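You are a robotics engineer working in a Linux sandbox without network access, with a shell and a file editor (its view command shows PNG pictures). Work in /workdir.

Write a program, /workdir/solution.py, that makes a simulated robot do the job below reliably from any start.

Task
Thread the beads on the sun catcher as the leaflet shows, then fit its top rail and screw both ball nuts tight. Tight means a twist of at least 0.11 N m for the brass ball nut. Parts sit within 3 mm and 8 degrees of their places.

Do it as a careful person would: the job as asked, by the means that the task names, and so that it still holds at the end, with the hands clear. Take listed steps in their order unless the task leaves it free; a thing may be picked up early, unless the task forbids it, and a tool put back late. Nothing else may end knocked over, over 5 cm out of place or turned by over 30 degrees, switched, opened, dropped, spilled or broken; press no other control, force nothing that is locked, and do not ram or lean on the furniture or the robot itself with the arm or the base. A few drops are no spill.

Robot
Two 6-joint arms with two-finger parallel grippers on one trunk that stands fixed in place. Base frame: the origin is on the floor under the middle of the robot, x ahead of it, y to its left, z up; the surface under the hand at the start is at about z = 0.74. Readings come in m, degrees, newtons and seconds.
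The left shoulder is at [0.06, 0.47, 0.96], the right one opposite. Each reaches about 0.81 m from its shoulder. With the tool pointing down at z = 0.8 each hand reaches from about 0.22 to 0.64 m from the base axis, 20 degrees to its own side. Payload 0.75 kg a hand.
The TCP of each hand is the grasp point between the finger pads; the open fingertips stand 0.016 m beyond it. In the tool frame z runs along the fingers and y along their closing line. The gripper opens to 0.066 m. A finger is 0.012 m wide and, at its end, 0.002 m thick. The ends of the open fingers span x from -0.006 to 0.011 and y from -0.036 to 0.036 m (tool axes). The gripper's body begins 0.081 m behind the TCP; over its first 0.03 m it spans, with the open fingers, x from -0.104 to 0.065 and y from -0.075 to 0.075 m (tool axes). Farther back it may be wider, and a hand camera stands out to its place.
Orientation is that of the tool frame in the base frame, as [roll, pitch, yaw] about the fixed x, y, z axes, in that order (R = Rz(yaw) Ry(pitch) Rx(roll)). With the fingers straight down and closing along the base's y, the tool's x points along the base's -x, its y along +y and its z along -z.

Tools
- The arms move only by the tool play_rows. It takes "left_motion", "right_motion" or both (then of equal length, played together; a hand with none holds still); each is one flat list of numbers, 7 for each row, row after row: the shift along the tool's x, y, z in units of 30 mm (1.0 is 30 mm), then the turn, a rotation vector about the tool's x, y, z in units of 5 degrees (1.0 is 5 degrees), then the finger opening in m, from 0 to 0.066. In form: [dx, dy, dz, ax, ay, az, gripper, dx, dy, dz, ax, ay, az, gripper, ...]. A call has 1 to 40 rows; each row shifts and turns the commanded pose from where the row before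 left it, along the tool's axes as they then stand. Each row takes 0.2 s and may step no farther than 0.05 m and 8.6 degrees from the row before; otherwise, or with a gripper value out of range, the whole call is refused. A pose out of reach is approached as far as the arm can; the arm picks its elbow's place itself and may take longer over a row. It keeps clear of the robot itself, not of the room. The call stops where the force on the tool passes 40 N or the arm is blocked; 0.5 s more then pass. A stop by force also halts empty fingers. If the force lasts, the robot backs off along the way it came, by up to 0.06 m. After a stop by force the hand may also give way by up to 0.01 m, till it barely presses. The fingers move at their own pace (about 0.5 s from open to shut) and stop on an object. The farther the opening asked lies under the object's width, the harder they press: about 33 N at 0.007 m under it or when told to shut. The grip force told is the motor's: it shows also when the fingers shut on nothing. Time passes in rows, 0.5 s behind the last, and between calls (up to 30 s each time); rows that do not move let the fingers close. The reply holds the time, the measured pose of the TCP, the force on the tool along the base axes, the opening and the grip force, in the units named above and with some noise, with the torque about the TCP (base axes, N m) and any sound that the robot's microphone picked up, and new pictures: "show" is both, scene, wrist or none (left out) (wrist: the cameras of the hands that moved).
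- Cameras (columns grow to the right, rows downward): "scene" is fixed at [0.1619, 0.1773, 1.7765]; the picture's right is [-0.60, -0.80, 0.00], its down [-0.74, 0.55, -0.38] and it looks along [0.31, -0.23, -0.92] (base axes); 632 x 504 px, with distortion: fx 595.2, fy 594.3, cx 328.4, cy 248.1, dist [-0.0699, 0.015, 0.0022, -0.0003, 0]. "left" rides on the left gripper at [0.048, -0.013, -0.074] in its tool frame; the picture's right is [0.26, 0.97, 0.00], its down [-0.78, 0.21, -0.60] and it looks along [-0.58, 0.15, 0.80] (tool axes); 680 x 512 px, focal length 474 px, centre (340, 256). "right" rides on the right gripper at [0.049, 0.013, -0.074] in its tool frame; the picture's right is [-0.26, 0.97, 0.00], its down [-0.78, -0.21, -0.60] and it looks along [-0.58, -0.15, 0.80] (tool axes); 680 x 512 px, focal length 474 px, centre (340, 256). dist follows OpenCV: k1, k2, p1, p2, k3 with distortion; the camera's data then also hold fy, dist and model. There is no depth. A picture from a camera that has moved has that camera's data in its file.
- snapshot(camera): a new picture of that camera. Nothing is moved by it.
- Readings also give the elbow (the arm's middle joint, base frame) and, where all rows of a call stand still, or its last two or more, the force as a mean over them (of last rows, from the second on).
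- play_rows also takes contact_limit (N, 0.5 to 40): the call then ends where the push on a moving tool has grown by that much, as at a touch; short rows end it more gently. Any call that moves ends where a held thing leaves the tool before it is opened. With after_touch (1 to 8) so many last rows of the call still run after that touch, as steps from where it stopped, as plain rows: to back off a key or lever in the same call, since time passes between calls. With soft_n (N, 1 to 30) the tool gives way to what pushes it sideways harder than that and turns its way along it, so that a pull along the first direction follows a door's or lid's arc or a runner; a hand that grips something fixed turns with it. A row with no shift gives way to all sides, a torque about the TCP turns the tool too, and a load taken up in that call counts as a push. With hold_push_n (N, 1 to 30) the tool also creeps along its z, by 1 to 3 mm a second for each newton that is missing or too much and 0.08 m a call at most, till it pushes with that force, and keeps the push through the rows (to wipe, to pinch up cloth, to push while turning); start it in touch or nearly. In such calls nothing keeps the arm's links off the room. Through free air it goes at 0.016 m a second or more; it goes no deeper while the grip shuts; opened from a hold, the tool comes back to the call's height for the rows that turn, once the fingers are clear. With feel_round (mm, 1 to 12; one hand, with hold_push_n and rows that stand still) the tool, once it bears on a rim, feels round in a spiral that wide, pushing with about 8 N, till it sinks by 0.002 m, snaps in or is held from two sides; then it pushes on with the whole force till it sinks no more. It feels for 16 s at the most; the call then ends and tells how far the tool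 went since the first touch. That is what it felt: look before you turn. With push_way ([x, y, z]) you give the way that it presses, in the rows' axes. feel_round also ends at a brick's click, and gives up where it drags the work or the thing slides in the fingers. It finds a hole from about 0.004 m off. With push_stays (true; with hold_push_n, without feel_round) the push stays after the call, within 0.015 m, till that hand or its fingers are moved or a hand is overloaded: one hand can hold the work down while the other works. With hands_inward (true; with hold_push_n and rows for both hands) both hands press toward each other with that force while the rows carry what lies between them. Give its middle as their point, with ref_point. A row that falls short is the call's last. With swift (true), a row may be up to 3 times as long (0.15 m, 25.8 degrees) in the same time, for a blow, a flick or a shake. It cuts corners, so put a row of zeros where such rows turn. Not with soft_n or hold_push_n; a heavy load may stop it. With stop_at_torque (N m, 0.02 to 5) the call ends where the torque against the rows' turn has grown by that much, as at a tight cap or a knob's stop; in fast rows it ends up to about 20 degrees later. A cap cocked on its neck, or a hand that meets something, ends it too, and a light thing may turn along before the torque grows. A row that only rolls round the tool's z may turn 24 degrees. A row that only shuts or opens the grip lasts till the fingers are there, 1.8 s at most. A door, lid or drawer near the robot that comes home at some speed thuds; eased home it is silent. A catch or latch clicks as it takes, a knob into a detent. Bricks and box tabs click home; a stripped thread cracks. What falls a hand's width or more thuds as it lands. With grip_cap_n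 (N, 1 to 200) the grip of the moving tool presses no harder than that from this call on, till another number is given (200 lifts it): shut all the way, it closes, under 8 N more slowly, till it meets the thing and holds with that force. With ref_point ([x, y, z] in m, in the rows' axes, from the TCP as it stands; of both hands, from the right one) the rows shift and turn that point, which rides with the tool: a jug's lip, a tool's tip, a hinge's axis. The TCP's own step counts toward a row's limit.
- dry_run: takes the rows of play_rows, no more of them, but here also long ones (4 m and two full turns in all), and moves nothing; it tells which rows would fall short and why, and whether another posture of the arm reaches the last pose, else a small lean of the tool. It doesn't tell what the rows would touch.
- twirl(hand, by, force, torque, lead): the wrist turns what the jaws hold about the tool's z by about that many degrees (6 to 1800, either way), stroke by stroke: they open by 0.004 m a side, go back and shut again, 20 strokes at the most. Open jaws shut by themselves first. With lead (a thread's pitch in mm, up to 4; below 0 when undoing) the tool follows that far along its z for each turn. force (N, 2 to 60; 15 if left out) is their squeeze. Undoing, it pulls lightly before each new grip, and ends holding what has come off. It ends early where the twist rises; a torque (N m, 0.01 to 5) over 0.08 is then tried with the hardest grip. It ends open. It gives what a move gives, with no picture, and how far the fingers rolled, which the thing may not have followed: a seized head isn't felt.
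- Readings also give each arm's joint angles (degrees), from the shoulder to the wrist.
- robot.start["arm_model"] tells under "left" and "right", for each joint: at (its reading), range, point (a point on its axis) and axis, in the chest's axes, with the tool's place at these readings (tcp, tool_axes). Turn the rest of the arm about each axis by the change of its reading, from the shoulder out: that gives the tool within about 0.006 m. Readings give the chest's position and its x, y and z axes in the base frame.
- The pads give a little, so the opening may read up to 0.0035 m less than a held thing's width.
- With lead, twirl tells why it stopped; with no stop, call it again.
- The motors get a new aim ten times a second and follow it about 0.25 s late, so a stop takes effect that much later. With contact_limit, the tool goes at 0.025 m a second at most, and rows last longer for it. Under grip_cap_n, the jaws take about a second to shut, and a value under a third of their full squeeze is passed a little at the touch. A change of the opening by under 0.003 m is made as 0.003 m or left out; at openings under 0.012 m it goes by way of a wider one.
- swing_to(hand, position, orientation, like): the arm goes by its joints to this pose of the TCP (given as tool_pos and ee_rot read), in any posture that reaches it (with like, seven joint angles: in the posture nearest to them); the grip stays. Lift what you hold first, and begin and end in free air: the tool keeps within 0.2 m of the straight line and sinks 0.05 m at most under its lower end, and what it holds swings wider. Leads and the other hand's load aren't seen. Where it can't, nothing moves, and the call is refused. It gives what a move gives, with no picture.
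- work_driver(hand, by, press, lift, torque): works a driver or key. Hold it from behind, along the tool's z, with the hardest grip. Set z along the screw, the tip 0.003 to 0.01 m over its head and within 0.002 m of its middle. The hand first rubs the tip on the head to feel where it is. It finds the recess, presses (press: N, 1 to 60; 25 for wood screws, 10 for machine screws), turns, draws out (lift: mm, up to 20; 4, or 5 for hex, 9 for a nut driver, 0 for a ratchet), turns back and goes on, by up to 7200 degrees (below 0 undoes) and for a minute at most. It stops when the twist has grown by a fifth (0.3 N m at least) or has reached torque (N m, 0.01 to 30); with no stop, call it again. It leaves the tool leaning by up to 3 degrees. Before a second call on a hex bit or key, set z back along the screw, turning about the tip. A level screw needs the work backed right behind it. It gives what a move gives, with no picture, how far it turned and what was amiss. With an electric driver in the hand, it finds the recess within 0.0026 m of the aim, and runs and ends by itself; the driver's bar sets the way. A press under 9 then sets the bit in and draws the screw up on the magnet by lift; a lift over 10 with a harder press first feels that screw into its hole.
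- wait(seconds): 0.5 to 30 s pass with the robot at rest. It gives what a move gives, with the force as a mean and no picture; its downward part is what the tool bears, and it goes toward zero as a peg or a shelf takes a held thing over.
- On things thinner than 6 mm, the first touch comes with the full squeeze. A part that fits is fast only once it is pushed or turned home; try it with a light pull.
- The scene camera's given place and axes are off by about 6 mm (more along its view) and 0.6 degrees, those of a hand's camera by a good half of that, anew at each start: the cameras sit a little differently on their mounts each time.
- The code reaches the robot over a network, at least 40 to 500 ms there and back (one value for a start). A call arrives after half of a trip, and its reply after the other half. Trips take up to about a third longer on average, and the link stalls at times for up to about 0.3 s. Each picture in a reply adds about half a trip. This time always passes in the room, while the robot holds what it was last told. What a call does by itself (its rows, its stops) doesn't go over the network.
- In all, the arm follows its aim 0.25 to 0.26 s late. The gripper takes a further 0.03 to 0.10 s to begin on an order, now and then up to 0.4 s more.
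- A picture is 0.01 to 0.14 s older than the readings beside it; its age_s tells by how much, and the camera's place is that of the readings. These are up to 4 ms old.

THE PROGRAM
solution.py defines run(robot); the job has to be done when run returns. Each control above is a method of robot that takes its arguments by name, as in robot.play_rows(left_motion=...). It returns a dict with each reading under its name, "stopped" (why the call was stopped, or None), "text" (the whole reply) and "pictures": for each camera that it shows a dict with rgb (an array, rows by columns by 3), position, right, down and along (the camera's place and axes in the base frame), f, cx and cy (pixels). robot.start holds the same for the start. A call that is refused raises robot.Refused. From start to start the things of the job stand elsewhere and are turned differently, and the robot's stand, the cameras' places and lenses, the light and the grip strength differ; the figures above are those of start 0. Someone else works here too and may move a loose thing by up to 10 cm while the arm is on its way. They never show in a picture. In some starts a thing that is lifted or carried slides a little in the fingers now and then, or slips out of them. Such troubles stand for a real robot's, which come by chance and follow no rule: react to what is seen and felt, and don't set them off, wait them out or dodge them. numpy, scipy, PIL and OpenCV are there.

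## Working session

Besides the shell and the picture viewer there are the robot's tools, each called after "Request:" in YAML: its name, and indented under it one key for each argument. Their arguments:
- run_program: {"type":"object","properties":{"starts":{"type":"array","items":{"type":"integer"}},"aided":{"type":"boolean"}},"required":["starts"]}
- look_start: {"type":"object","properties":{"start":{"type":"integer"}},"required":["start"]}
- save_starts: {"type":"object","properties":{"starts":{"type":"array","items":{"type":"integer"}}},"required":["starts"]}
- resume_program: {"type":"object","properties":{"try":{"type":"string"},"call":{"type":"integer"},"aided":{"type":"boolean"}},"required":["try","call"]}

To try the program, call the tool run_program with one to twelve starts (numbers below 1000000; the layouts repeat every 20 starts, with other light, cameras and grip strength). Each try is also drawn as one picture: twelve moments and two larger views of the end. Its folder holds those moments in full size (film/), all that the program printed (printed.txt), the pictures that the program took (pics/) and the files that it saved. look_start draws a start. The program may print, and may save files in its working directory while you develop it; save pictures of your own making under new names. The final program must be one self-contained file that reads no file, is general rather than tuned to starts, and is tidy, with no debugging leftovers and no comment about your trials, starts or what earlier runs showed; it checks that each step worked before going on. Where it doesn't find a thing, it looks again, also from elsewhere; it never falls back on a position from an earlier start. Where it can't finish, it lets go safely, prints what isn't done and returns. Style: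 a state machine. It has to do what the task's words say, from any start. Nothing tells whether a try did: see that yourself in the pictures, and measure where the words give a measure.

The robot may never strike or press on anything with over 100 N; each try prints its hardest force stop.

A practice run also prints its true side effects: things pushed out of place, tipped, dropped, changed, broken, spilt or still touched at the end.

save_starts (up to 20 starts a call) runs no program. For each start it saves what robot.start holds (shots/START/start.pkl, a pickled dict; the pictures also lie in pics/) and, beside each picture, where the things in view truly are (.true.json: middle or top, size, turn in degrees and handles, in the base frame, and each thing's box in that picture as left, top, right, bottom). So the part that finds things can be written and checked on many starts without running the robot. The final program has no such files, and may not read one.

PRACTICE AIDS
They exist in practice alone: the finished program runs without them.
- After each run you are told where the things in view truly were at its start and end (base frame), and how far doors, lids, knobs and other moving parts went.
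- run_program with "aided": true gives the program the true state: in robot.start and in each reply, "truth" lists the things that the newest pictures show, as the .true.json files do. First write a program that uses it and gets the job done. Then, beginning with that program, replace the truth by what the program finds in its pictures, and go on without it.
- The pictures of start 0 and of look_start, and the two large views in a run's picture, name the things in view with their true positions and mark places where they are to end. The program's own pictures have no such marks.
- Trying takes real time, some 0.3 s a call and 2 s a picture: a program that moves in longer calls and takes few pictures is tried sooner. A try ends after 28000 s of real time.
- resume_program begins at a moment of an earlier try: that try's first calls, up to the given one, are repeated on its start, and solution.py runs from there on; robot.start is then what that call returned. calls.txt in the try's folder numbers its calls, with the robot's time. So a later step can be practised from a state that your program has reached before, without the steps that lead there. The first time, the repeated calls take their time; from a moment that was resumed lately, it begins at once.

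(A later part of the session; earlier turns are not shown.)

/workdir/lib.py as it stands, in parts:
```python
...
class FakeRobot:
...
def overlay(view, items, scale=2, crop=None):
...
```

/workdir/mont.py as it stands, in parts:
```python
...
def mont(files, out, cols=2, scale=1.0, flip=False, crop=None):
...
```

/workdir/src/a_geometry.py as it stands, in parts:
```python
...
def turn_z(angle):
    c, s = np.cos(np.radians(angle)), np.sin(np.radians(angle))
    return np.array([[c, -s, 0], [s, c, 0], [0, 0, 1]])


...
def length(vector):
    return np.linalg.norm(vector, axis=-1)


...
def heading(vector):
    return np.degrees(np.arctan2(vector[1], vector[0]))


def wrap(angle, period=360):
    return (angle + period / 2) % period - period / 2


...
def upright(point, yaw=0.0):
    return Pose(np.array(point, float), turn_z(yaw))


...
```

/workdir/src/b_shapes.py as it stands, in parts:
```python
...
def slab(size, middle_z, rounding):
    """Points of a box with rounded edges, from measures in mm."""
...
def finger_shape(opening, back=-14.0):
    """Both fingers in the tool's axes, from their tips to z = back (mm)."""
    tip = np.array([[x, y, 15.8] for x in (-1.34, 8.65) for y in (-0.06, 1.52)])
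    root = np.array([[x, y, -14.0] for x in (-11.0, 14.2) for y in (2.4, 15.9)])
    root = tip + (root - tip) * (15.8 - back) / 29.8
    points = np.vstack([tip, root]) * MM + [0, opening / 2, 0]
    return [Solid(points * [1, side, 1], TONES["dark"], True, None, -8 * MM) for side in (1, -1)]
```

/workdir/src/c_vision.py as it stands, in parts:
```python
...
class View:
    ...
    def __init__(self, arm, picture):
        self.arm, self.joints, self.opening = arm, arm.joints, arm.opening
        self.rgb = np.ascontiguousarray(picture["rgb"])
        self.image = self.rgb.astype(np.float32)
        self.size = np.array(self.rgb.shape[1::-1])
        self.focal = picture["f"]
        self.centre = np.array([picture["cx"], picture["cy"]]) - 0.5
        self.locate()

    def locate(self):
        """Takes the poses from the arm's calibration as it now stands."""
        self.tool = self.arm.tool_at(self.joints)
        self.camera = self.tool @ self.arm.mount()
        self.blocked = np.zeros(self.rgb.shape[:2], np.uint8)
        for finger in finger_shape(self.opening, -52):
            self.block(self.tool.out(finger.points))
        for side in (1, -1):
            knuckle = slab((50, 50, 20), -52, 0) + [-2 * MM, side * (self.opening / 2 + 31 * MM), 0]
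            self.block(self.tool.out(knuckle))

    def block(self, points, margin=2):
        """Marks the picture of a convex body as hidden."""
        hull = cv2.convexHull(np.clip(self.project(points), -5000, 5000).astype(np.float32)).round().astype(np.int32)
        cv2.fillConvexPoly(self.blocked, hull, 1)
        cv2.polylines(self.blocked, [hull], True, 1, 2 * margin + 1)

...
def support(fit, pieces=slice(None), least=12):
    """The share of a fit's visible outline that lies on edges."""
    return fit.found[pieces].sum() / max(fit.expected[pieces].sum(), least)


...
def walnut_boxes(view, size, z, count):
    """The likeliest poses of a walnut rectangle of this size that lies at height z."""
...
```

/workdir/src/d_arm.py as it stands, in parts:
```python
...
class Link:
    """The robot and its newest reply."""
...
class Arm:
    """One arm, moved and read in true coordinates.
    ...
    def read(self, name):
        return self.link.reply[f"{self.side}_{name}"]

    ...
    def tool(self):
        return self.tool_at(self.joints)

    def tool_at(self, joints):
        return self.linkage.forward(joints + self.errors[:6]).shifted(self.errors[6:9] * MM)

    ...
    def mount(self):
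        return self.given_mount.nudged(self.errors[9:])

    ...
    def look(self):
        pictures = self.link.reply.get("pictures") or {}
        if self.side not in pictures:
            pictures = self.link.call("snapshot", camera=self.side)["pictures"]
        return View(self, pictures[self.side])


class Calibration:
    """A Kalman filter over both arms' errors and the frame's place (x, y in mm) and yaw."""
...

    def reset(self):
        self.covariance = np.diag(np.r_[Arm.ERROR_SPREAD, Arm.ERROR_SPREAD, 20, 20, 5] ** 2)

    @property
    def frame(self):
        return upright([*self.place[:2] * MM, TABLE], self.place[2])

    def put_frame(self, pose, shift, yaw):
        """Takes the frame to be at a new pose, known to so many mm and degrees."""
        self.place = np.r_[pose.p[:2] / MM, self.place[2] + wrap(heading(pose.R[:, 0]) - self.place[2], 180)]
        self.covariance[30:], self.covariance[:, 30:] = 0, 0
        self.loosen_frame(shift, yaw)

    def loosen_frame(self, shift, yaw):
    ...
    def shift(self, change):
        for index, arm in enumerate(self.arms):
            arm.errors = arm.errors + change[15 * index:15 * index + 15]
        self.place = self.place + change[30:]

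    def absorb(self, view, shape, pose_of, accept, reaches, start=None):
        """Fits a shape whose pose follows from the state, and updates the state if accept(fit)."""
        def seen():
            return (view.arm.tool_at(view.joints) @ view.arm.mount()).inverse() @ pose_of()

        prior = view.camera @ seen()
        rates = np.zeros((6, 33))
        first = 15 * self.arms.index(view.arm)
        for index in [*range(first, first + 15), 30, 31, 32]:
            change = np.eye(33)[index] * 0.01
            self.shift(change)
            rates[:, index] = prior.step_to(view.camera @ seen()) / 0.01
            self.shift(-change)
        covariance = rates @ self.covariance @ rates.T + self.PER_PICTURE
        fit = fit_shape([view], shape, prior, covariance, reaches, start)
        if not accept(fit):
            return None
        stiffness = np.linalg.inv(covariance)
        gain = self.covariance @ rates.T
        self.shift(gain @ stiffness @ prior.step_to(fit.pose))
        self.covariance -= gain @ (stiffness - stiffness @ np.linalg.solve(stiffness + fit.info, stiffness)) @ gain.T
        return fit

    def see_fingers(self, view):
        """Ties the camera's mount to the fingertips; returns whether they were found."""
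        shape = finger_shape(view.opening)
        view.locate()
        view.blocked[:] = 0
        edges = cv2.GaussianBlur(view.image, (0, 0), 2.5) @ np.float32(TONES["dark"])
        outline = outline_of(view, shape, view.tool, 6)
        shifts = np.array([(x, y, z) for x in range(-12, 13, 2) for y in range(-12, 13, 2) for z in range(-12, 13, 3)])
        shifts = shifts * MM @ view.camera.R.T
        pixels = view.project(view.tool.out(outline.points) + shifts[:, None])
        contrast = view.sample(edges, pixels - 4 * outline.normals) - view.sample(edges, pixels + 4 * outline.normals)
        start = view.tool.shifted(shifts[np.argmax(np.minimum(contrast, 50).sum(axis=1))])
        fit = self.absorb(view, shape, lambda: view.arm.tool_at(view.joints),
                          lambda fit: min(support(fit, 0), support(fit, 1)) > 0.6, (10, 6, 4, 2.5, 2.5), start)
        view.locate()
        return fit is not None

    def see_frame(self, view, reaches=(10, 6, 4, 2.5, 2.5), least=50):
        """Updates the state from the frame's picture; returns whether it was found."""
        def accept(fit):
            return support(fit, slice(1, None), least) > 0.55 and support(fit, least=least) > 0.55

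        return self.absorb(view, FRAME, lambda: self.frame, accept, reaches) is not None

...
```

```bash
cd /workdir; cat solution.py | head -150; cat base.py | head -120; cat mont.py; cat cal0.py
```

```text
import numpy as np, cv2, time, os, sys, pickle
from scipy.spatial.transform import Rotation as Rot

def rot(rpy): return Rot.from_euler('xyz', rpy, degrees=True).as_matrix()
def rpy(R): return Rot.from_matrix(R).as_euler('xyz', degrees=True)
def Rz(a):
    c, s = np.cos(np.radians(a)), np.sin(np.radians(a)); return np.array([[c, -s, 0], [s, c, 0], [0, 0, 1.0]])
def Ry(a):
    c, s = np.cos(np.radians(a)), np.sin(np.radians(a)); return np.array([[c, 0, s], [0, 1.0, 0], [-s, 0, c]])
def Rx(a):
    c, s = np.cos(np.radians(a)), np.sin(np.radians(a)); return np.array([[1.0, 0, 0], [0, c, -s], [0, s, c]])
def rvec(R): return np.degrees(Rot.from_matrix(R).as_rotvec())
def rmat(v): return Rot.from_rotvec(np.radians(v)).as_matrix()
DOWN = np.diag([-1.0, 1.0, -1.0])
def aim(az, tilt=0): return Rz(az) @ Ry(-tilt) @ DOWN
SH = {'left': np.array([0.06, 0.47, 0.96]), 'right': np.array([0.06, -0.47, 0.96])}
SG = {'left': -1, 'right': 1}
UP = np.array([0.0595, 0, 0.3]); FORE = 0.3; HAND = 0.1998
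def fk(h, q):
    s = SG[h]
    R = Rz(s * q[0]) @ Ry(q[1]); p = SH[h] + R @ UP
    R = R @ Ry(q[2]); p = p + R[:, 2] * FORE
    R = R @ Rz(s * q[3]) @ Ry(q[4]) @ Rz(s * q[5])
    return p + R[:, 2] * HAND, R
def ik(h, p, R):
    s = SG[h]
    w = np.asarray(p) - R[:, 2] * HAND - SH[h]
    az = np.degrees(np.arctan2(w[1], w[0])); r = np.hypot(w[0], w[1]); d = np.linalg.norm(w)
    a = np.linalg.norm(UP); off = np.degrees(np.arctan2(UP[0], UP[2]))
    c = (d * d - a * a - FORE ** 2) / (2 * a * FORE)
    if abs(c) > 1: return None
    bend = np.arccos(c)
    q2 = np.degrees(np.arctan2(r, w[2]) - np.arctan2(FORE * np.sin(bend), a + FORE * np.cos(bend))) - off
    q3 = np.degrees(bend) + off
    M = (Rz(az) @ Ry(q2 + q3)).T @ R
    q5 = np.degrees(np.arccos(np.clip(M[2, 2], -1, 1)))
    q4 = np.degrees(np.arctan2(M[1, 2], M[0, 2])); q6 = np.degrees(np.arctan2(M[2, 1], -M[2, 0]))
    return np.array([s * az, q2, q3, s * q4, q5, s * q6])
def azim(h, p): return np.degrees(np.arctan2(p[1] - SH[h][1], p[0] - SH[h][0]))

def rows_between(p0, R0, p1, R1, grip, step=0.04, turn=8.0, nmin=1):
    rv = Rot.from_matrix(R0.T @ R1).as_rotvec()
    n = int(max(nmin, np.ceil(np.linalg.norm(p1 - p0) / step), np.ceil(np.degrees(np.linalg.norm(rv)) / turn)))
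    out = []
    R = R0
    for i in range(n):
        out += list(R.T @ (p1 - p0) / n / 0.03) + list(np.degrees(rv) / n / 5) + [grip]
        R = R @ Rot.from_rotvec(rv / n).as_matrix()
    return [float(v) for v in out]

class Bot:
    def __init__(self, robot):
        self.robot = robot; self.r = robot.start; self.log = []
        self.cmd = {h: self.pose(h) for h in SH}; self.grip = {h: 0.066 for h in SH}
        self.note('start', None)
    def pose(self, h): return np.array(self.r[h + '_tool_pos']), rot(self.r[h + '_ee_rot'])
    def note(self, tag, h):
        r = dict(self.r); r['tag'] = tag; r['hand'] = h; r['cmd'] = dict(self.cmd); r['wall'] = time.time()
        self.log.append(r)
    def go(self, h, p, R, grip=None, show='none', tag='', hold=1, step=0.04, **kw):
        if grip is not None: self.grip[h] = grip
        p = np.array(p, float)
        if ik(h, p, R) is None: print('unreachable', h, p); return None
        rows = rows_between(*self.cmd[h], p, R, self.grip[h], step=step) + [0, 0, 0, 0, 0, 0, self.grip[h]] * hold
        self.r = self.robot.play_rows(**{h + '_motion': rows}, show=show, **kw)
        self.cmd[h] = (p, R); self.note(tag, h)
        if self.r['stopped'] or 'out of reach' in self.r['text']: print('STOP', tag, self.r['stopped'], [l for l in self.r['text'].split('\n') if 'reach' in l])
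        return self.r
    def swing(self, h, p, R):
        self.r = self.robot.swing_to(hand=h, position=[float(v) for v in p], orientation=[float(v) for v in rpy(R)])
        self.cmd[h] = (np.array(p, float), R); self.note('swing', h)
    def save(self): pickle.dump(self.log, open('log.pkl', 'wb'))

def run(robot):
    b = Bot(robot)
    np.set_printoptions(suppress=True, linewidth=200)
    b.swing('left', [0.33, 0.3, 1.02], aim(0))
    b.swing('right', [0.33, -0.35, 1.02], aim(0))
    h = 'right'
    p = np.array([0.40, -0.20, 0.93]); R = aim(azim(h, p), 20); Ra = Rz(azim(h, p))
    def show(tag):
        pm, Rm = b.pose(h)
        print(tag, (Ra.T @ (pm - p) * 1000).round(1), 'lag', (ik(h, pm, Rm) - ik(h, *b.cmd[h])).round(2), b.r['clock'])
    for i in range(5):
        b.go(h, p + [0, 0, 0.04], R, hold=0); b.go(h, p, R, hold=0); show('down')
    for i in range(4): b.go(h, p, R, hold=0); show('still')
    b.r = robot.wait(seconds=3); show('wait')
    for i in range(4):
        b.go(h, p + [0, 0, 0.04], R, hold=0); b.go(h, p, R, hold=1, step=0.005); show('slow')
    for i in range(8):
        b.go(h, p - [0, 0, 0.002 * (i + 1)], R, hold=0); show('descend')
    for d in ([0, 1, 0], [1, 0, 0]):
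        for i in [1, 2, 3, 4, 5, 6, 5, 4, 3, 2, 1, 0]:
            b.go(h, p - [0, 0, 0.016] + Ra @ d * 0.001 * i, R, hold=0); show('side %d' % i)
    # decaying shake in joint space
    q0 = ik(h, p, R)
    for trial in range(6):
        b.go(h, p + np.random.uniform(-.02, .02, 3), R, hold=0)
        rows = []; prev = b.cmd[h]
        for k, a in enumerate([1, 1, -.9, -.9, .8, .8, -.7, -.7, .6, .6, -.45, -.45, .3, .3, 0]):
            nxt = fk(h, q0 + a * np.array([.7, 1.5, 1.3, .6, .6, .8]))
            rows += rows_between(*prev, *nxt, 0.066); prev = nxt
        b.r = robot.play_rows(right_motion=rows); b.cmd[h] = prev; show('shake')
    b.go(h, [0.33, -0.35, 1.02], aim(0))
    fr = [t for t in robot.start['truth'] if 'frame' in t['name']][0]
    c = np.array([*fr['centre'][:2], 0.74]); ax = Rz(fr['yaw'])[:, 0]
    post = min((c + ax * 0.088 * s for s in (1, -1)), key=lambda v: np.linalg.norm(v - SH[h]))
    R = aim(azim(h, post), 0)
    b.go(h, post + [0, 0, 0.2], R, show='wrist')
    b.go(h, post + [0, 0, 0.11], R, show='wrist', grip=0.04)
    b.go(h, post + [0, 0, 0.11], R, show='both', grip=0.0, hold=4); print(b.r['text'])
    b.go(h, post + [0, 0, 0.15], R, show='both', hold=4, step=0.01); print(b.r['text'])
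    b.go(h, post + [-0.07, 0, 0.15], R, show='both', hold=4, step=0.01); print(b.r[h + '_contact_force'])
    b.go(h, post + [-0.07, 0, 0.11], R, show='both', hold=4, step=0.01); print(b.r[h + '_contact_force'])
    b.go(h, post + [-0.07, 0, 0.11], R, show='both', grip=0.04, hold=4)
    b.go(h, post + [-0.07, 0, 0.22], R, show='both')
    b.save()
import numpy as np, cv2, time, os, sys, pickle
from scipy.spatial.transform import Rotation as Rot

def rot(rpy): return Rot.from_euler('xyz', rpy, degrees=True).as_matrix()
def rpy(R): return Rot.from_matrix(R).as_euler('xyz', degrees=True)
def Rz(a):
    c, s = np.cos(np.radians(a)), np.sin(np.radians(a)); return np.array([[c, -s, 0], [s, c, 0], [0, 0, 1.0]])
def Ry(a):
    c, s = np.cos(np.radians(a)), np.sin(np.radians(a)); return np.array([[c, 0, s], [0, 1.0, 0], [-s, 0, c]])
def Rx(a):
    c, s = np.cos(np.radians(a)), np.sin(np.radians(a)); return np.array([[1.0, 0, 0], [0, c, -s], [0, s, c]])
def rvec(R): return np.degrees(Rot.from_matrix(R).as_rotvec())
def rmat(v): return Rot.from_rotvec(np.radians(v)).as_matrix()
DOWN = np.diag([-1.0, 1.0, -1.0])
def aim(az, tilt=0): return Rz(az) @ Ry(-tilt) @ DOWN
SH = {'left': np.array([0.06, 0.47, 0.96]), 'right': np.array([0.06, -0.47, 0.96])}
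SG = {'left': -1, 'right': 1}
UP = np.array([0.0595, 0, 0.3]); FORE = 0.3; HAND = 0.1998
def fk(h, q):
    s = SG[h]
    R = Rz(s * q[0]) @ Ry(q[1]); p = SH[h] + R @ UP
    R = R @ Ry(q[2]); p = p + R[:, 2] * FORE
    R = R @ Rz(s * q[3]) @ Ry(q[4]) @ Rz(s * q[5])
    return p + R[:, 2] * HAND, R
def ik(h, p, R):
    s = SG[h]
    w = np.asarray(p) - R[:, 2] * HAND - SH[h]
    az = np.degrees(np.arctan2(w[1], w[0])); r = np.hypot(w[0], w[1]); d = np.linalg.norm(w)
    a = np.linalg.norm(UP); off = np.degrees(np.arctan2(UP[0], UP[2]))
    c = (d * d - a * a - FORE ** 2) / (2 * a * FORE)
    if abs(c) > 1: return None
    bend = np.arccos(c)
    q2 = np.degrees(np.arctan2(r, w[2]) - np.arctan2(FORE * np.sin(bend), a + FORE * np.cos(bend))) - off
    q3 = np.degrees(bend) + off
    M = (Rz(az) @ Ry(q2 + q3)).T @ R
    q5 = np.degrees(np.arccos(np.clip(M[2, 2], -1, 1)))
    q4 = np.degrees(np.arctan2(M[1, 2], M[0, 2])); q6 = np.degrees(np.arctan2(M[2, 1], -M[2, 0]))
    return np.array([s * az, q2, q3, s * q4, q5, s * q6])
def azim(h, p): return np.degrees(np.arctan2(p[1] - SH[h][1], p[0] - SH[h][0]))

def rows_between(p0, R0, p1, R1, grip, step=0.04, turn=8.0, nmin=1):
    rv = Rot.from_matrix(R0.T @ R1).as_rotvec()
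    n = int(max(nmin, np.ceil(np.linalg.norm(p1 - p0) / step), np.ceil(np.degrees(np.linalg.norm(rv)) / turn)))
    out = []
    R = R0
    for i in range(n):
        out += list(R.T @ (p1 - p0) / n / 0.03) + list(np.degrees(rv) / n / 5) + [grip]
        R = R @ Rot.from_rotvec(rv / n).as_matrix()
    return [float(v) for v in out]

class Bot:
    def __init__(self, robot):
        self.robot = robot; self.r = robot.start; self.log = []
        self.cmd = {h: self.pose(h) for h in SH}; self.grip = {h: 0.066 for h in SH}
        self.note('start', None)
    def pose(self, h): return np.array(self.r[h + '_tool_pos']), rot(self.r[h + '_ee_rot'])
    def note(self, tag, h):
        r = dict(self.r); r['tag'] = tag; r['hand'] = h; r['cmd'] = dict(self.cmd); r['wall'] = time.time()
        self.log.append(r)
    def go(self, h, p, R, grip=None, show='none', tag='', hold=1, step=0.04, **kw):
        if grip is not None: self.grip[h] = grip
        p = np.array(p, float)
        if ik(h, p, R) is None: print('unreachable', h, p); return None
        rows = rows_between(*self.cmd[h], p, R, self.grip[h], step=step) + [0, 0, 0, 0, 0, 0, self.grip[h]] * hold
        self.r = self.robot.play_rows(**{h + '_motion': rows}, show=show, **kw)
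        self.cmd[h] = (p, R); self.note(tag, h)
        if self.r['stopped'] or 'out of reach' in self.r['text']: print('STOP', tag, self.r['stopped'], [l for l in self.r['text'].split('\n') if 'reach' in l])
        return self.r
    def swing(self, h, p, R):
        self.r = self.robot.swing_to(hand=h, position=[float(v) for v in p], orientation=[float(v) for v in rpy(R)])
        self.cmd[h] = (np.array(p, float), R); self.note('swing', h)
    def save(self): pickle.dump(self.log, open('log.pkl', 'wb'))
import sys, cv2, numpy as np, os
def mont(files, out, cols=2, scale=1.0, flip=False, crop=None):
    ims=[]
    for f in files:
        im=cv2.imread(f) if isinstance(f,str) else f
        if crop: im=im[crop[1]:crop[3],crop[0]:crop[2]]
        if flip: im=im[::-1,::-1]
        im=cv2.resize(im,None,fx=scale,fy=scale,interpolation=cv2.INTER_CUBIC if scale>1 else cv2.INTER_AREA).copy()
        if isinstance(f,str): cv2.putText(im,os.path.basename(f)[:-4],(4,16),0,0.5,(255,0,255),1)
        ims.append(im)
    h=max(i.shape[0] for i in ims); w=max(i.shape[1] for i in ims)
    rows=(len(ims)+cols-1)//cols
    M=np.zeros((rows*h,cols*w,3),np.uint8)
    for k,i in enumerate(ims): M[k//cols*h:k//cols*h+i.shape[0],k%cols*w:k%cols*w+i.shape[1]]=i
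    cv2.imwrite(out,M)
if __name__=='__main__':
    import argparse
    a=argparse.ArgumentParser(); a.add_argument('files',nargs='+'); a.add_argument('-o',default='tmp/m.png'); a.add_argument('-c',type=int,default=2); a.add_argument('-s',type=float,default=1); a.add_argument('-f',action='store_true'); a.add_argument('--crop',type=int,nargs=4)
    a=a.parse_args(); mont(a.files,a.o,a.c,a.s,a.f,a.crop)
from base import *
from scipy.optimize import least_squares
HUE={'blue':(205,250,.3),'green':(85,160,.27),'purple':(255,310,.27),'red':(-15,11,.45),'orange':(13,31,.58),'yellow':(37,58,.55)}
def blobs(im):
    hsv=cv2.cvtColor(cv2.GaussianBlur(im,(0,0),0.8).astype(np.float32)/255,cv2.COLOR_RGB2HSV)
    h=(hsv[...,0]+30)%360-30; out=[]
    for k,(a,b,s) in HUE.items():
        m=((h>a)&(h<b)&(hsv[...,1]>s)&(hsv[...,2]>.15)).astype(np.uint8)
        m=cv2.morphologyEx(m,cv2.MORPH_CLOSE,np.ones((3,3),np.uint8))
        for c in cv2.findContours(m,cv2.RETR_EXTERNAL,cv2.CHAIN_APPROX_NONE)[0]:
            if cv2.contourArea(c)<150: continue
            hull=cv2.convexHull(c); M=cv2.moments(hull); x,y,w,hh=cv2.boundingRect(c)
            if x<2 or y<2 or x+w>678 or y+hh>510: continue
            (cx,cy),r=cv2.minEnclosingCircle(hull)
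            if M['m00']<0.72*np.pi*r*r: continue
            out.append((k,np.array([M['m10'],M['m01']])/M['m00'],np.sqrt(M['m00']/np.pi)))
    return out
def camR(c):
    u,_,v=np.linalg.svd(np.array([c['right'],c['down'],c['along']]).T); return u@v
def proj(X,p,R,f=473.9):
    Y=(np.asarray(X)-p)@R; return Y[...,:2]/Y[...,2:]*f+[339.5,255.5]
def matches(r,h):
    c=r['pictures'][h]; B=blobs(c['rgb']); X=[];U=[]
    for t in r['truth']:
        if 'bead' not in t['name']: continue
        u=proj(t['centre'],c['position'],camR(c)); col=t['name'].split()[1]
        d=np.linalg.norm(t['centre']-c['position']); rr=473.9*0.011/d
        cand=[(np.linalg.norm(b[1]-u),i) for i,b in enumerate(B) if b[0]==col and .8<b[2]/rr<1.5]
        if cand and min(cand)[0]<60: X.append(t['centre']);U.append(B[min(cand)[1]][1])
    return np.array(X),np.array(U)
if __name__=='__main__':
  L=pickle.load(open(sys.argv[1],'rb'))
  for r in L:
    if r['tag']!='cal': continue
    h=r['hand']; c=r['pictures'][h]; X,U=matches(r,h)
    if len(X)<4: print(h,len(X)); continue
    R0=camR(c); tp=np.array(r[h+'_tool_pos']); Rt=rot(r[h+'_ee_rot'])
    def res(x):
        dR=Rt@rmat(x[:3])@Rt.T
        return (proj(X,tp+Rt@x[3:]/1000+dR@(c['position']-tp),dR@R0)-U).ravel()
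    s=least_squares(res,np.zeros(6),loss='soft_l1')
    print(h,len(X),'rms',np.round(np.sqrt(np.mean(s.fun**2)),2),'tool rot',np.round(s.x[:3],1),'tcp',np.round(s.x[3:],1),'base rot',np.round(Rt@s.x[:3],1),'tcp',np.round(Rt@s.x[3:],1),np.array(r[h+'_joint angles'])[[0,1,3,4,5,6]].round())
```

View /workdir/start0/pics/000_scene.png

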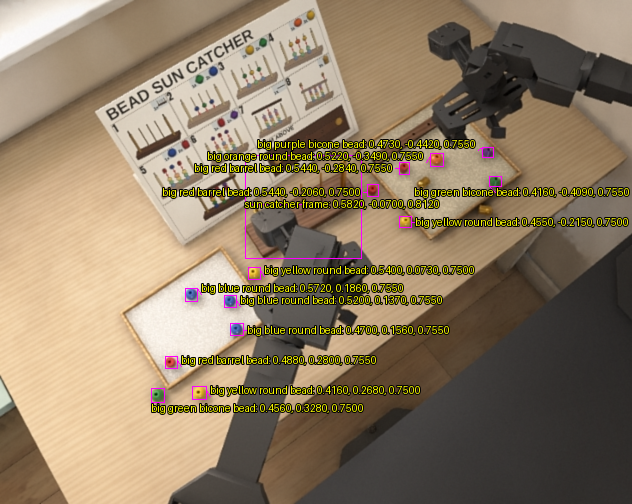

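```bash
cd /workdir; cat > t2.py <<'E'
from lib import *
import json
for s in range(20):
    T={}
    for f in glob.glob(f'shots/{s}/pics/*.true.json'):
        d=json.load(open(f))
        d=d if isinstance(d,list) else d.get('things',d)
        for t in d:
            T[(t['name'],tuple(np.round(t.get('centre',t.get('middle',[0])),3)))]=t
    fr=[t for k,t in T.items() if 'frame' in k[0]][0]
    st=pickle.load(open(f'shots/{s}/start.pkl','rb'))
    c=np.array(fr['centre']);ax=turn_z(fr['yaw'])[:,0]
    sh=[np.array(st['arm_model'][h]['point'][1])+st['chest position'] for h in('left','right')]
    print(s,c[:2],round(fr['yaw']),'L rods',np.array([length((c+ax*k*.04-sh[0])[:2]) for k in(-1,0,1)]),'R posts',np.array([length((c+ax*k*.088-sh[1])[:2]) for k in(-1,0,1)]),len(T),sh[0])
print(T[list(T)[0]])
L=pickle.load(open('runs/004_start13/log.pkl','rb'))
print([(i,r['tag'],r['hand'][0] if r['hand'] else '') for i,r in enumerate(L)])
E
python t2.py
```

```text
0 [ 0.58 -0.07] -94 L rods [0.72 0.75 0.78] R posts [0.72 0.66 0.6 ] 16 [0.06 0.47 0.96]
1 [ 0.51 -0.05] -126 L rods [0.68 0.69 0.7 ] R posts [0.7  0.62 0.53] 16 [0.06 0.47 0.96]
2 [ 0.43 -0.15] 59 L rods [0.74 0.72 0.7 ] R posts [0.41 0.49 0.57] 16 [0.06 0.47 0.96]
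3 [ 0.41 -0.08] -142 L rods [0.65 0.65 0.66] R posts [0.61 0.52 0.44] 16 [0.06 0.47 0.96]
4 [0.44 0.01] -31 L rods [0.56 0.6  0.63] R posts [0.61 0.61 0.63] 16 [0.06 0.47 0.96]
5 [ 0.38 -0.1 ] -162 L rods [0.66 0.65 0.64] R posts [0.57 0.49 0.42] 16 [0.06 0.47 0.96]
6 [ 0.46 -0.01] 16 L rods [0.61 0.62 0.64] R posts [0.54 0.61 0.68] 16 [0.06 0.47 0.96]
7 [ 0.4  -0.08] 155 L rods [0.68 0.65 0.61] R posts [0.55 0.52 0.5 ] 16 [0.06 0.47 0.96]
8 [ 0.38 -0.05] 11 L rods [0.59 0.61 0.62] R posts [0.47 0.53 0.6 ] 16 [0.06 0.47 0.96]
9 [ 0.48 -0.12] -176 L rods [0.74 0.72 0.7 ] R posts [0.62 0.55 0.48] 16 [0.06 0.47 0.96]
10 [ 0.37 -0.01] -7 L rods [0.55 0.57 0.6 ] R posts [0.52 0.56 0.6 ] 16 [0.06 0.47 0.96]
11 [ 0.49 -0.04] 2 L rods [0.65 0.67 0.7 ] R posts [0.55 0.61 0.67] 16 [0.06 0.47 0.96]
12 [ 0.53 -0.02] -99 L rods [0.66 0.68 0.71] R posts [0.72 0.65 0.58] 16 [0.06 0.47 0.96]
13 [0.47 0.01] -87 L rods [0.59 0.62 0.66] R posts [0.7  0.63 0.57] 16 [0.06 0.47 0.96]
14 [ 0.39 -0.06] 32 L rods [0.62 0.62 0.62] R posts [0.45 0.53 0.62] 16 [0.06 0.47 0.96]
15 [ 0.53 -0.11] -19 L rods [0.71 0.74 0.78] R posts [0.55 0.59 0.65] 16 [0.06 0.47 0.96]
16 [ 0.48 -0.15] -15 L rods [0.72 0.75 0.78] R posts [0.48 0.53 0.59] 16 [0.06 0.47 0.96]
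17 [ 0.4  -0.09] 32 L rods [0.65 0.65 0.65] R posts [0.43 0.51 0.6 ] 16 [0.06 0.47 0.96]
18 [ 0.46 -0.07] 86 L rods [0.7  0.67 0.64] R posts [0.51 0.57 0.64] 16 [0.06 0.47 0.96]
19 [ 0.38 -0.13] -103 L rods [0.65 0.68 0.71] R posts [0.54 0.46 0.39] 16 [0.06 0.47 0.96]
{'name': 'sun catcher frame', 'centre': [0.38, -0.134, 0.812], 'size': [0.22, 0.07, 0.144], 'yaw': -103.0, 'tilt': 0, 'foot_top_z': [0.74, 0.884]}
[(0, 'start', ''), (1, 'swing', 'l'), (2, 'swing', 'r'), (3, 'fingers', 'l'), (4, 'fingers', 'l'), (5, 'fingers', 'l'), (6, 'fingers', 'l'), (7, 'fingers', 'l'), (8, 'frame', 'l'), (9, 'frame', 'l'), (10, 'frame', 'l'), (11, 'frame', 'l'), (12, 'frame', 'l'), (13, 'frame', 'l'), (14, 'frame', 'l'), (15, 'frame', 'l'), (16, 'frame', 'l'), (17, 'frame', 'l'), (18, 'frame', 'l'), (19, 'frame', 'l'), (20, 'frame', 'l'), (21, 'frame', 'l'), (22, 'frame', 'l'), (23, 'frame', 'l'), (24, 'frame', 'l'), (25, 'frame', 'l'), (26, 'frame', 'l'), (27, 'frame', 'l'), (28, 'frame', 'l'), (29, 'frame', 'l'), (30, '', 'l'), (31, 'fingers', 'r'), (32, 'fingers', 'r'), (33, 'fingers', 'r'), (34, 'fingers', 'r'), (35, 'fingers', 'r'), (36, 'frame', 'r'), (37, 'frame', 'r'), (38, 'frame', 'r'), (39, 'frame', 'r'), (40, 'frame', 'r'), (41, 'frame', 'r'), (42, 'frame', 'r'), (43, 'frame', 'r'), (44, 'frame', 'r'), (45, 'frame', 'r'), (46, 'frame', 'r'), (47, 'frame', 'r'), (48, 'frame', 'r'), (49, 'frame', 'r'), (50, 'frame', 'r'), (51, 'frame', 'r'), (52, 'frame', 'r'), (53, 'frame', 'r'), (54, 'frame', 'r'), (55, 'frame', 'r'), (56, 'frame', 'r'), (57, 'frame', 'r'), (58, '', 'r')]
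```

```bash
cd /workdir; df -h . | tail -1; ls runs/005_start12 runs/005_start12/pics | head -30; head -5 runs/005_start12/calls.txt; cat runs/005_start12/pics/$(ls runs/005_start12/pics | grep json | head -1); python mont.py shots/{1,5,9,11,15,16}/pics/000_scene.png -c 3 -s 0.8
```

```text
/dev/vda        252G  2.2G   79G   3% /
runs/005_start12:
calls.txt
film
film.png
log.pkl
pics
printed.txt
solution.py

runs/005_start12/pics:
000_left.json
000_left.png
000_right.json
000_right.png
000_scene.json
000_scene.png
091_right.json
091_right.png
092_right.json
092_right.png
092_scene.json
092_scene.png
093_right.json
093_right.png
093_scene.json
093_scene.png
094_right.json
094_right.png
094_scene.json
094_scene.png
1 1.6 s swing_to
2 3.4 s swing_to
3 5.5 s play_rows
4 7.0 s play_rows
5 8.4 s play_rows
{"position": [0.2936, 0.077, 1.0512], "right": [-0.2536, 0.9671, 0.0212], "down": [0.785, 0.193, 0.5888], "along": [0.5653, 0.166, -0.808], "f": 473.9, "cx": 340.0, "cy": 256.0, "age_s": 0.045}
```

View /workdir/tmp/m.png

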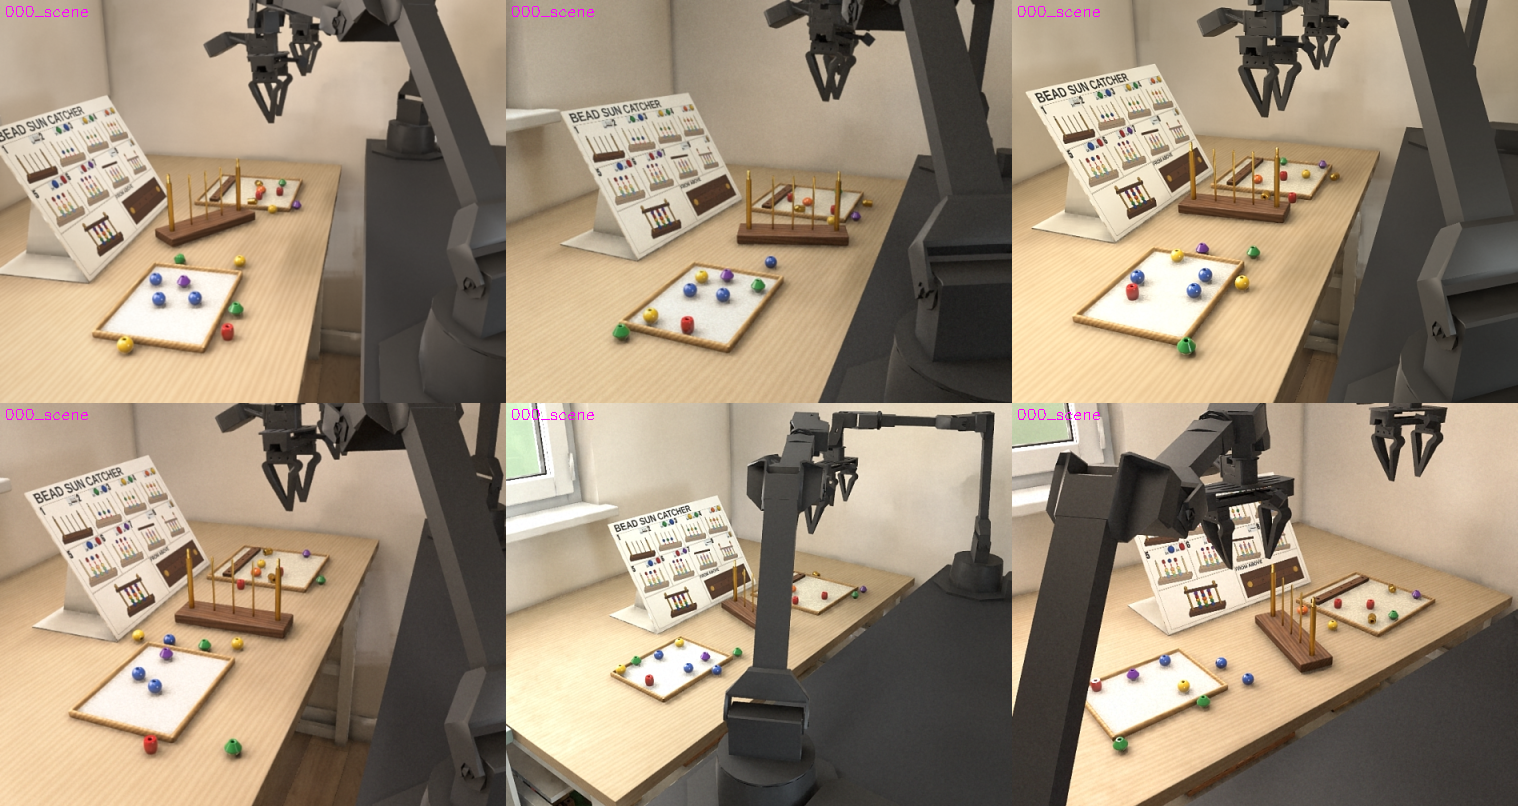

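```bash
cd /workdir; cat > build.py <<'E'
"""python build.py            -> final solution.py
   python build.py dev [extra.py] [K=V ...] -> with logging (and an experiment that overrides things)"""
import glob, sys
text = "".join(open(f).read() for f in sorted(glob.glob("/workdir/src/[a-z]_*.py")))
if len(sys.argv) > 1:
    flags = dict(a.split("=") for a in sys.argv[2:] if "=" in a)
    text += f"\n\nFLAGS = {flags!r}\n" + open("/workdir/src/dev.py").read()
    for a in sys.argv[2:]:
        if "=" not in a: text += "\n" + open(a).read()
compile(text, "solution.py", "exec")
open("/workdir/solution.py", "w").write(text)
print(text.count("\n"), "lines")
E
cat > src/dev.py <<'E'
import pickle, sys, time, traceback, copy
np.set_printoptions(suppress=True, linewidth=200, precision=2)
LOG, JOB = [], []
def strip(reply):
    r = dict(reply); r["pictures"] = {k: {a: b for a, b in v.items() if a != "rgb"} for k, v in (reply.get("pictures") or {}).items()}
    return r
def state():
    if not JOB or not hasattr(JOB[0], "calibration"): return None
    c = JOB[0].calibration
    return dict(errors={a.side: a.errors.copy() for a in c.arms}, place=c.place.copy())
_call = Link.call
def call(self, control, **arguments):
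    LOG[-1]["state"] = state()
    stack = [f.name for f in traceback.extract_stack()[:-1] if f.filename.endswith("solution.py")]
    try: reply = _call(self, control, **arguments)
    except Trouble as t:
        print("REFUSED", t); raise
    LOG.append(dict(control=control, args=arguments, reply=strip(reply), stack=stack, notes=[]))
    if reply.get("stopped"): note("stopped", reply["stopped"])
    return reply
Link.call = call
def note(tag, *what, **data):
    LOG[-1]["notes"].append((tag, what, data))
    print(f"[{len(LOG) - 1} {LOG[-1]['reply']['clock']:.0f}s]", tag, *[np.round(w, 2) if isinstance(w, (float, np.floating)) else w for w in what])
def truth(name):
    return [t for t in LOG[-1]["reply"].get("truth", []) if name in t["name"]]
_init = Job.__init__
def init(self, robot):
    JOB.append(self); _init(self, robot)
Job.__init__ = init
_run = run
def run(robot):
    LOG.append(dict(control="start", args={}, reply=strip(robot.start), stack=[], notes=[]))
    t0 = time.process_time()
    try: _run(robot)
    except Exception: traceback.print_exc(file=sys.stdout)
    LOG[-1]["state"] = state()
    print("cpu", round(time.process_time() - t0), "calls", len(LOG))
    def plain(x):
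        if isinstance(x, Pose): return ("Pose", x.p, x.R)
        if isinstance(x, dict): return {k: plain(v) for k, v in x.items()}
        if isinstance(x, (list, tuple)): return [plain(v) for v in x]
        return x
    pickle.dump(plain(LOG), open("log.pkl", "wb"))
E
python - <<'E'
import re
s=open('/workdir/src/d_arm.py').read()
s=s.replace('''    def reset(self):
        self.covariance = np.diag(np.r_[Arm.ERROR_SPREAD, Arm.ERROR_SPREAD, 20, 20, 5] ** 2)
''','''    def reset(self):
        self.covariance = np.diag(np.r_[Arm.ERROR_SPREAD, Arm.ERROR_SPREAD, 200, 200, 30] ** 2)

    def refine(self, finger_views, frame_views):
        """Goes through all pictures once more, now from a nearly right state."""
        errors = np.concatenate([arm.errors / arm.ERROR_SPREAD ** 2 for arm in self.arms])
        self.reset()
        for view in finger_views:
            self.see_fingers(view)
        for view in frame_views:
            self.see_frame(view, (6, 4, 2.5, 2.5))
        self.shift(-self.covariance[:, :30] @ errors)
''')
s=s.replace('''        prior = view.camera @ seen()
        rates''','''        view.locate()
        prior = view.camera @ seen()
        rates''')
s=s.replace('''        self.covariance -= gain @ (stiffness - stiffness @ np.linalg.solve(stiffness + fit.info, stiffness)) @ gain.T
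        return fit
''','''        self.covariance -= gain @ (stiffness - stiffness @ np.linalg.solve(stiffness + fit.info, stiffness)) @ gain.T
        view.locate()
        return fit
''')
open('/workdir/src/d_arm.py','w').write(s)
E
grep -n "blocked" src/*.py
```

```text
src/c_vision.py:21:        self.blocked = np.zeros(self.rgb.shape[:2], np.uint8)
src/c_vision.py:31:        cv2.fillConvexPoly(self.blocked, hull, 1)
src/c_vision.py:32:        cv2.polylines(self.blocked, [hull], True, 1, 2 * margin + 1)
src/c_vision.py:56:        return inside & (self.blocked[at[..., 1], at[..., 0]] == 0)
src/d_arm.py:241:        view.blocked[:] = 0
```

```bash
cd /workdir; python - <<'E'
s=open('/workdir/src/c_vision.py').read()
a=s.index('        self.locate()\n'); b=s.index('    def block(')
s=s[:a]+'''        self.locate()
        self.blocked = np.zeros(self.rgb.shape[:2], np.uint8)
        for finger in finger_shape(self.opening, -52):
            self.block(self.tool.out(finger.points))
        for side in (1, -1):
            knuckle = slab((50, 50, 20), -52, 0) + [-2 * MM, side * (self.opening / 2 + 31 * MM), 0]
            self.block(self.tool.out(knuckle))

    def locate(self):
        """Takes the poses from the arm's calibration as it now stands."""
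        self.tool = self.arm.tool_at(self.joints)
        self.camera = self.tool @ self.arm.mount()

'''+s[b:]
open('/workdir/src/c_vision.py','w').write(s)
s=open('/workdir/src/d_arm.py').read()
s=s.replace('''(10, 6, 4, 2.5, 2.5), start)
        view.locate()
''','''(10, 6, 4, 2.5, 2.5), start)
''')
a=s.index('    def see_frame(')
s=s[:a]+'''    def see_frame(self, view, reaches=(10, 6, 4, 2.5, 2.5), least=50, start=None):
        """Updates the state from the frame's picture; returns whether it was found."""
        def accept(fit):
            return support(fit, slice(1, None), least) > 0.55 and support(fit, least=least) > 0.55

        return self.absorb(view, FRAME, lambda: self.frame, accept, reaches, start) is not None

    def find_frame(self, view, moved):
        """Searches a whole picture for the frame, which has either moved or is where the other arm saw it."""
        place, covariance = self.place, self.covariance.copy()
        for box in walnut_boxes(view, np.array(BASE[:2]) * MM, TABLE + BASE[2] * MM, 3):
            start = upright([*box.p[:2], TABLE], place[2] + wrap(heading(box.R[:, 0]) - place[2], 180))
            if moved:
                self.put_frame(start, 30, 8)
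            if self.see_frame(view, (24, 16, 12, 8, 6, 4, 2.5, 2.5), 100, start):
                return True
            self.place, self.covariance = place, covariance.copy()
        return False
'''
open('/workdir/src/d_arm.py','w').write(s)
E
cat > t1.py <<'E'
from lib import *
ims=[]
for run in['004_start13','004_start8','004_start19']:
    L=pickle.load(open(f'runs/{run}/log.pkl','rb'))
    link=Link(FakeRobot(L[0]));arms=[Arm(link,'left'),Arm(link,'right')];cal=Calibration(arms)
    FV=[a.look() for a in arms];print([cal.see_fingers(v) for v in FV]);V=[]
    for arm in arms:
        found=False
        for k,r in enumerate([r for r in L if r['tag']=='frame' and r['hand']==arm.side]):
            link.reply=r;v=arm.look()
            if not found:
                found=cal.find_frame(v,not V)
                if not found:
                    B=walnut_boxes(v, np.array(BASE[:2]) * MM, TABLE + BASE[2] * MM, 3)
                    print('fail',run,arm.side,k,[(b.p,heading(b.R[:,0])) for b in B]);ims.append(overlay(v,[(FRAME,upright([*b.p[:2],TABLE],heading(b.R[:,0]))) for b in B],1))
                else: V.append(v)
            elif cal.see_frame(v,(16,10,6,4,2.5,2.5)): V.append(v)
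    print(run,len(V),cal.place,[t for t in L[0]['truth'] if 'frame' in t['name']][0]['centre'])
    for k in range(3):
        cal.refine(FV,V);print(cal.place,arms[0].errors[:9],arms[1].errors[:9])
if ims: mont(ims,'tmp/m.png',2,1)
E
python t1.py
```

```text
[True, True]
004_start13 44 [469.91  13.22 -85.91] [0.475, 0.005, 0.812]
[470.23   9.45 -86.47] [ 0.33  0.03  0.04 -1.95  1.26  0.99 -3.21  1.46 -0.99] [-0.65 -0.23 -0.03  3.46  1.34 -3.07  3.21 -1.46 -1.61]
[470.2    9.24 -86.49] [ 0.36  0.03  0.04 -1.95  1.26  0.99 -2.98  1.45 -1.  ] [-0.68 -0.23 -0.04  3.46  1.34 -3.07  2.98 -1.45 -1.66]
[470.19   9.25 -86.5 ] [ 0.36  0.03  0.04 -1.95  1.26  0.99 -2.98  1.45 -1.  ] [-0.67 -0.24 -0.04  3.46  1.35 -3.06  2.98 -1.45 -1.71]
[True, True]
fail 004_start8 left 0 [(array([ 0.72, -0.17,  0.76]), np.float64(-90.0)), (array([ 0.67, -0.16,  0.76]), np.float64(-58.00000000000001)), (array([ 0.72, -0.21,  0.76]), np.float64(-90.0))]
004_start8 43 [370.59 -51.45  10.79] [0.376, -0.048, 0.812]
[370.63 -49.13  11.16] [-0.35 -0.01 -0.12  1.39  2.57  0.66  2.68  0.44 -0.94] [ 0.97 -0.05 -0.03 -2.48  0.35  2.51 -2.68 -0.44 -1.25]
[370.64 -49.08  11.17] [-0.36 -0.01 -0.12  1.39  2.57  0.67  2.62  0.44 -0.94] [ 0.98 -0.05 -0.03 -2.48  0.36  2.51 -2.62 -0.44 -1.25]
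[370.63 -49.1   11.17] [-0.36 -0.01 -0.12  1.39  2.57  0.66  2.64  0.44 -0.94] [ 0.98 -0.05 -0.03 -2.48  0.35  2.5  -2.64 -0.44 -1.24]
[True, True]
004_start19 44 [ 381.49 -136.85   76.87] [0.38, -0.134, 0.812]
[ 381.7  -137.29   76.87] [ 0.41  0.1  -0.54  0.34 -1.97  1.91 -1.49  0.27 -1.98] [-0.21  0.09 -0.32 -0.62  1.08  1.59  1.49 -0.27 -1.39]
[ 381.7  -137.29   76.88] [ 0.41  0.11 -0.54  0.33 -1.97  1.92 -1.5   0.27 -1.96] [-0.2   0.09 -0.32 -0.62  1.07  1.59  1.5  -0.27 -1.38]
[ 381.7  -137.29   76.88] [ 0.41  0.11 -0.54  0.33 -1.97  1.92 -1.5   0.27 -1.97] [-0.2   0.09 -0.32 -0.62  1.08  1.59  1.5  -0.27 -1.38]
```

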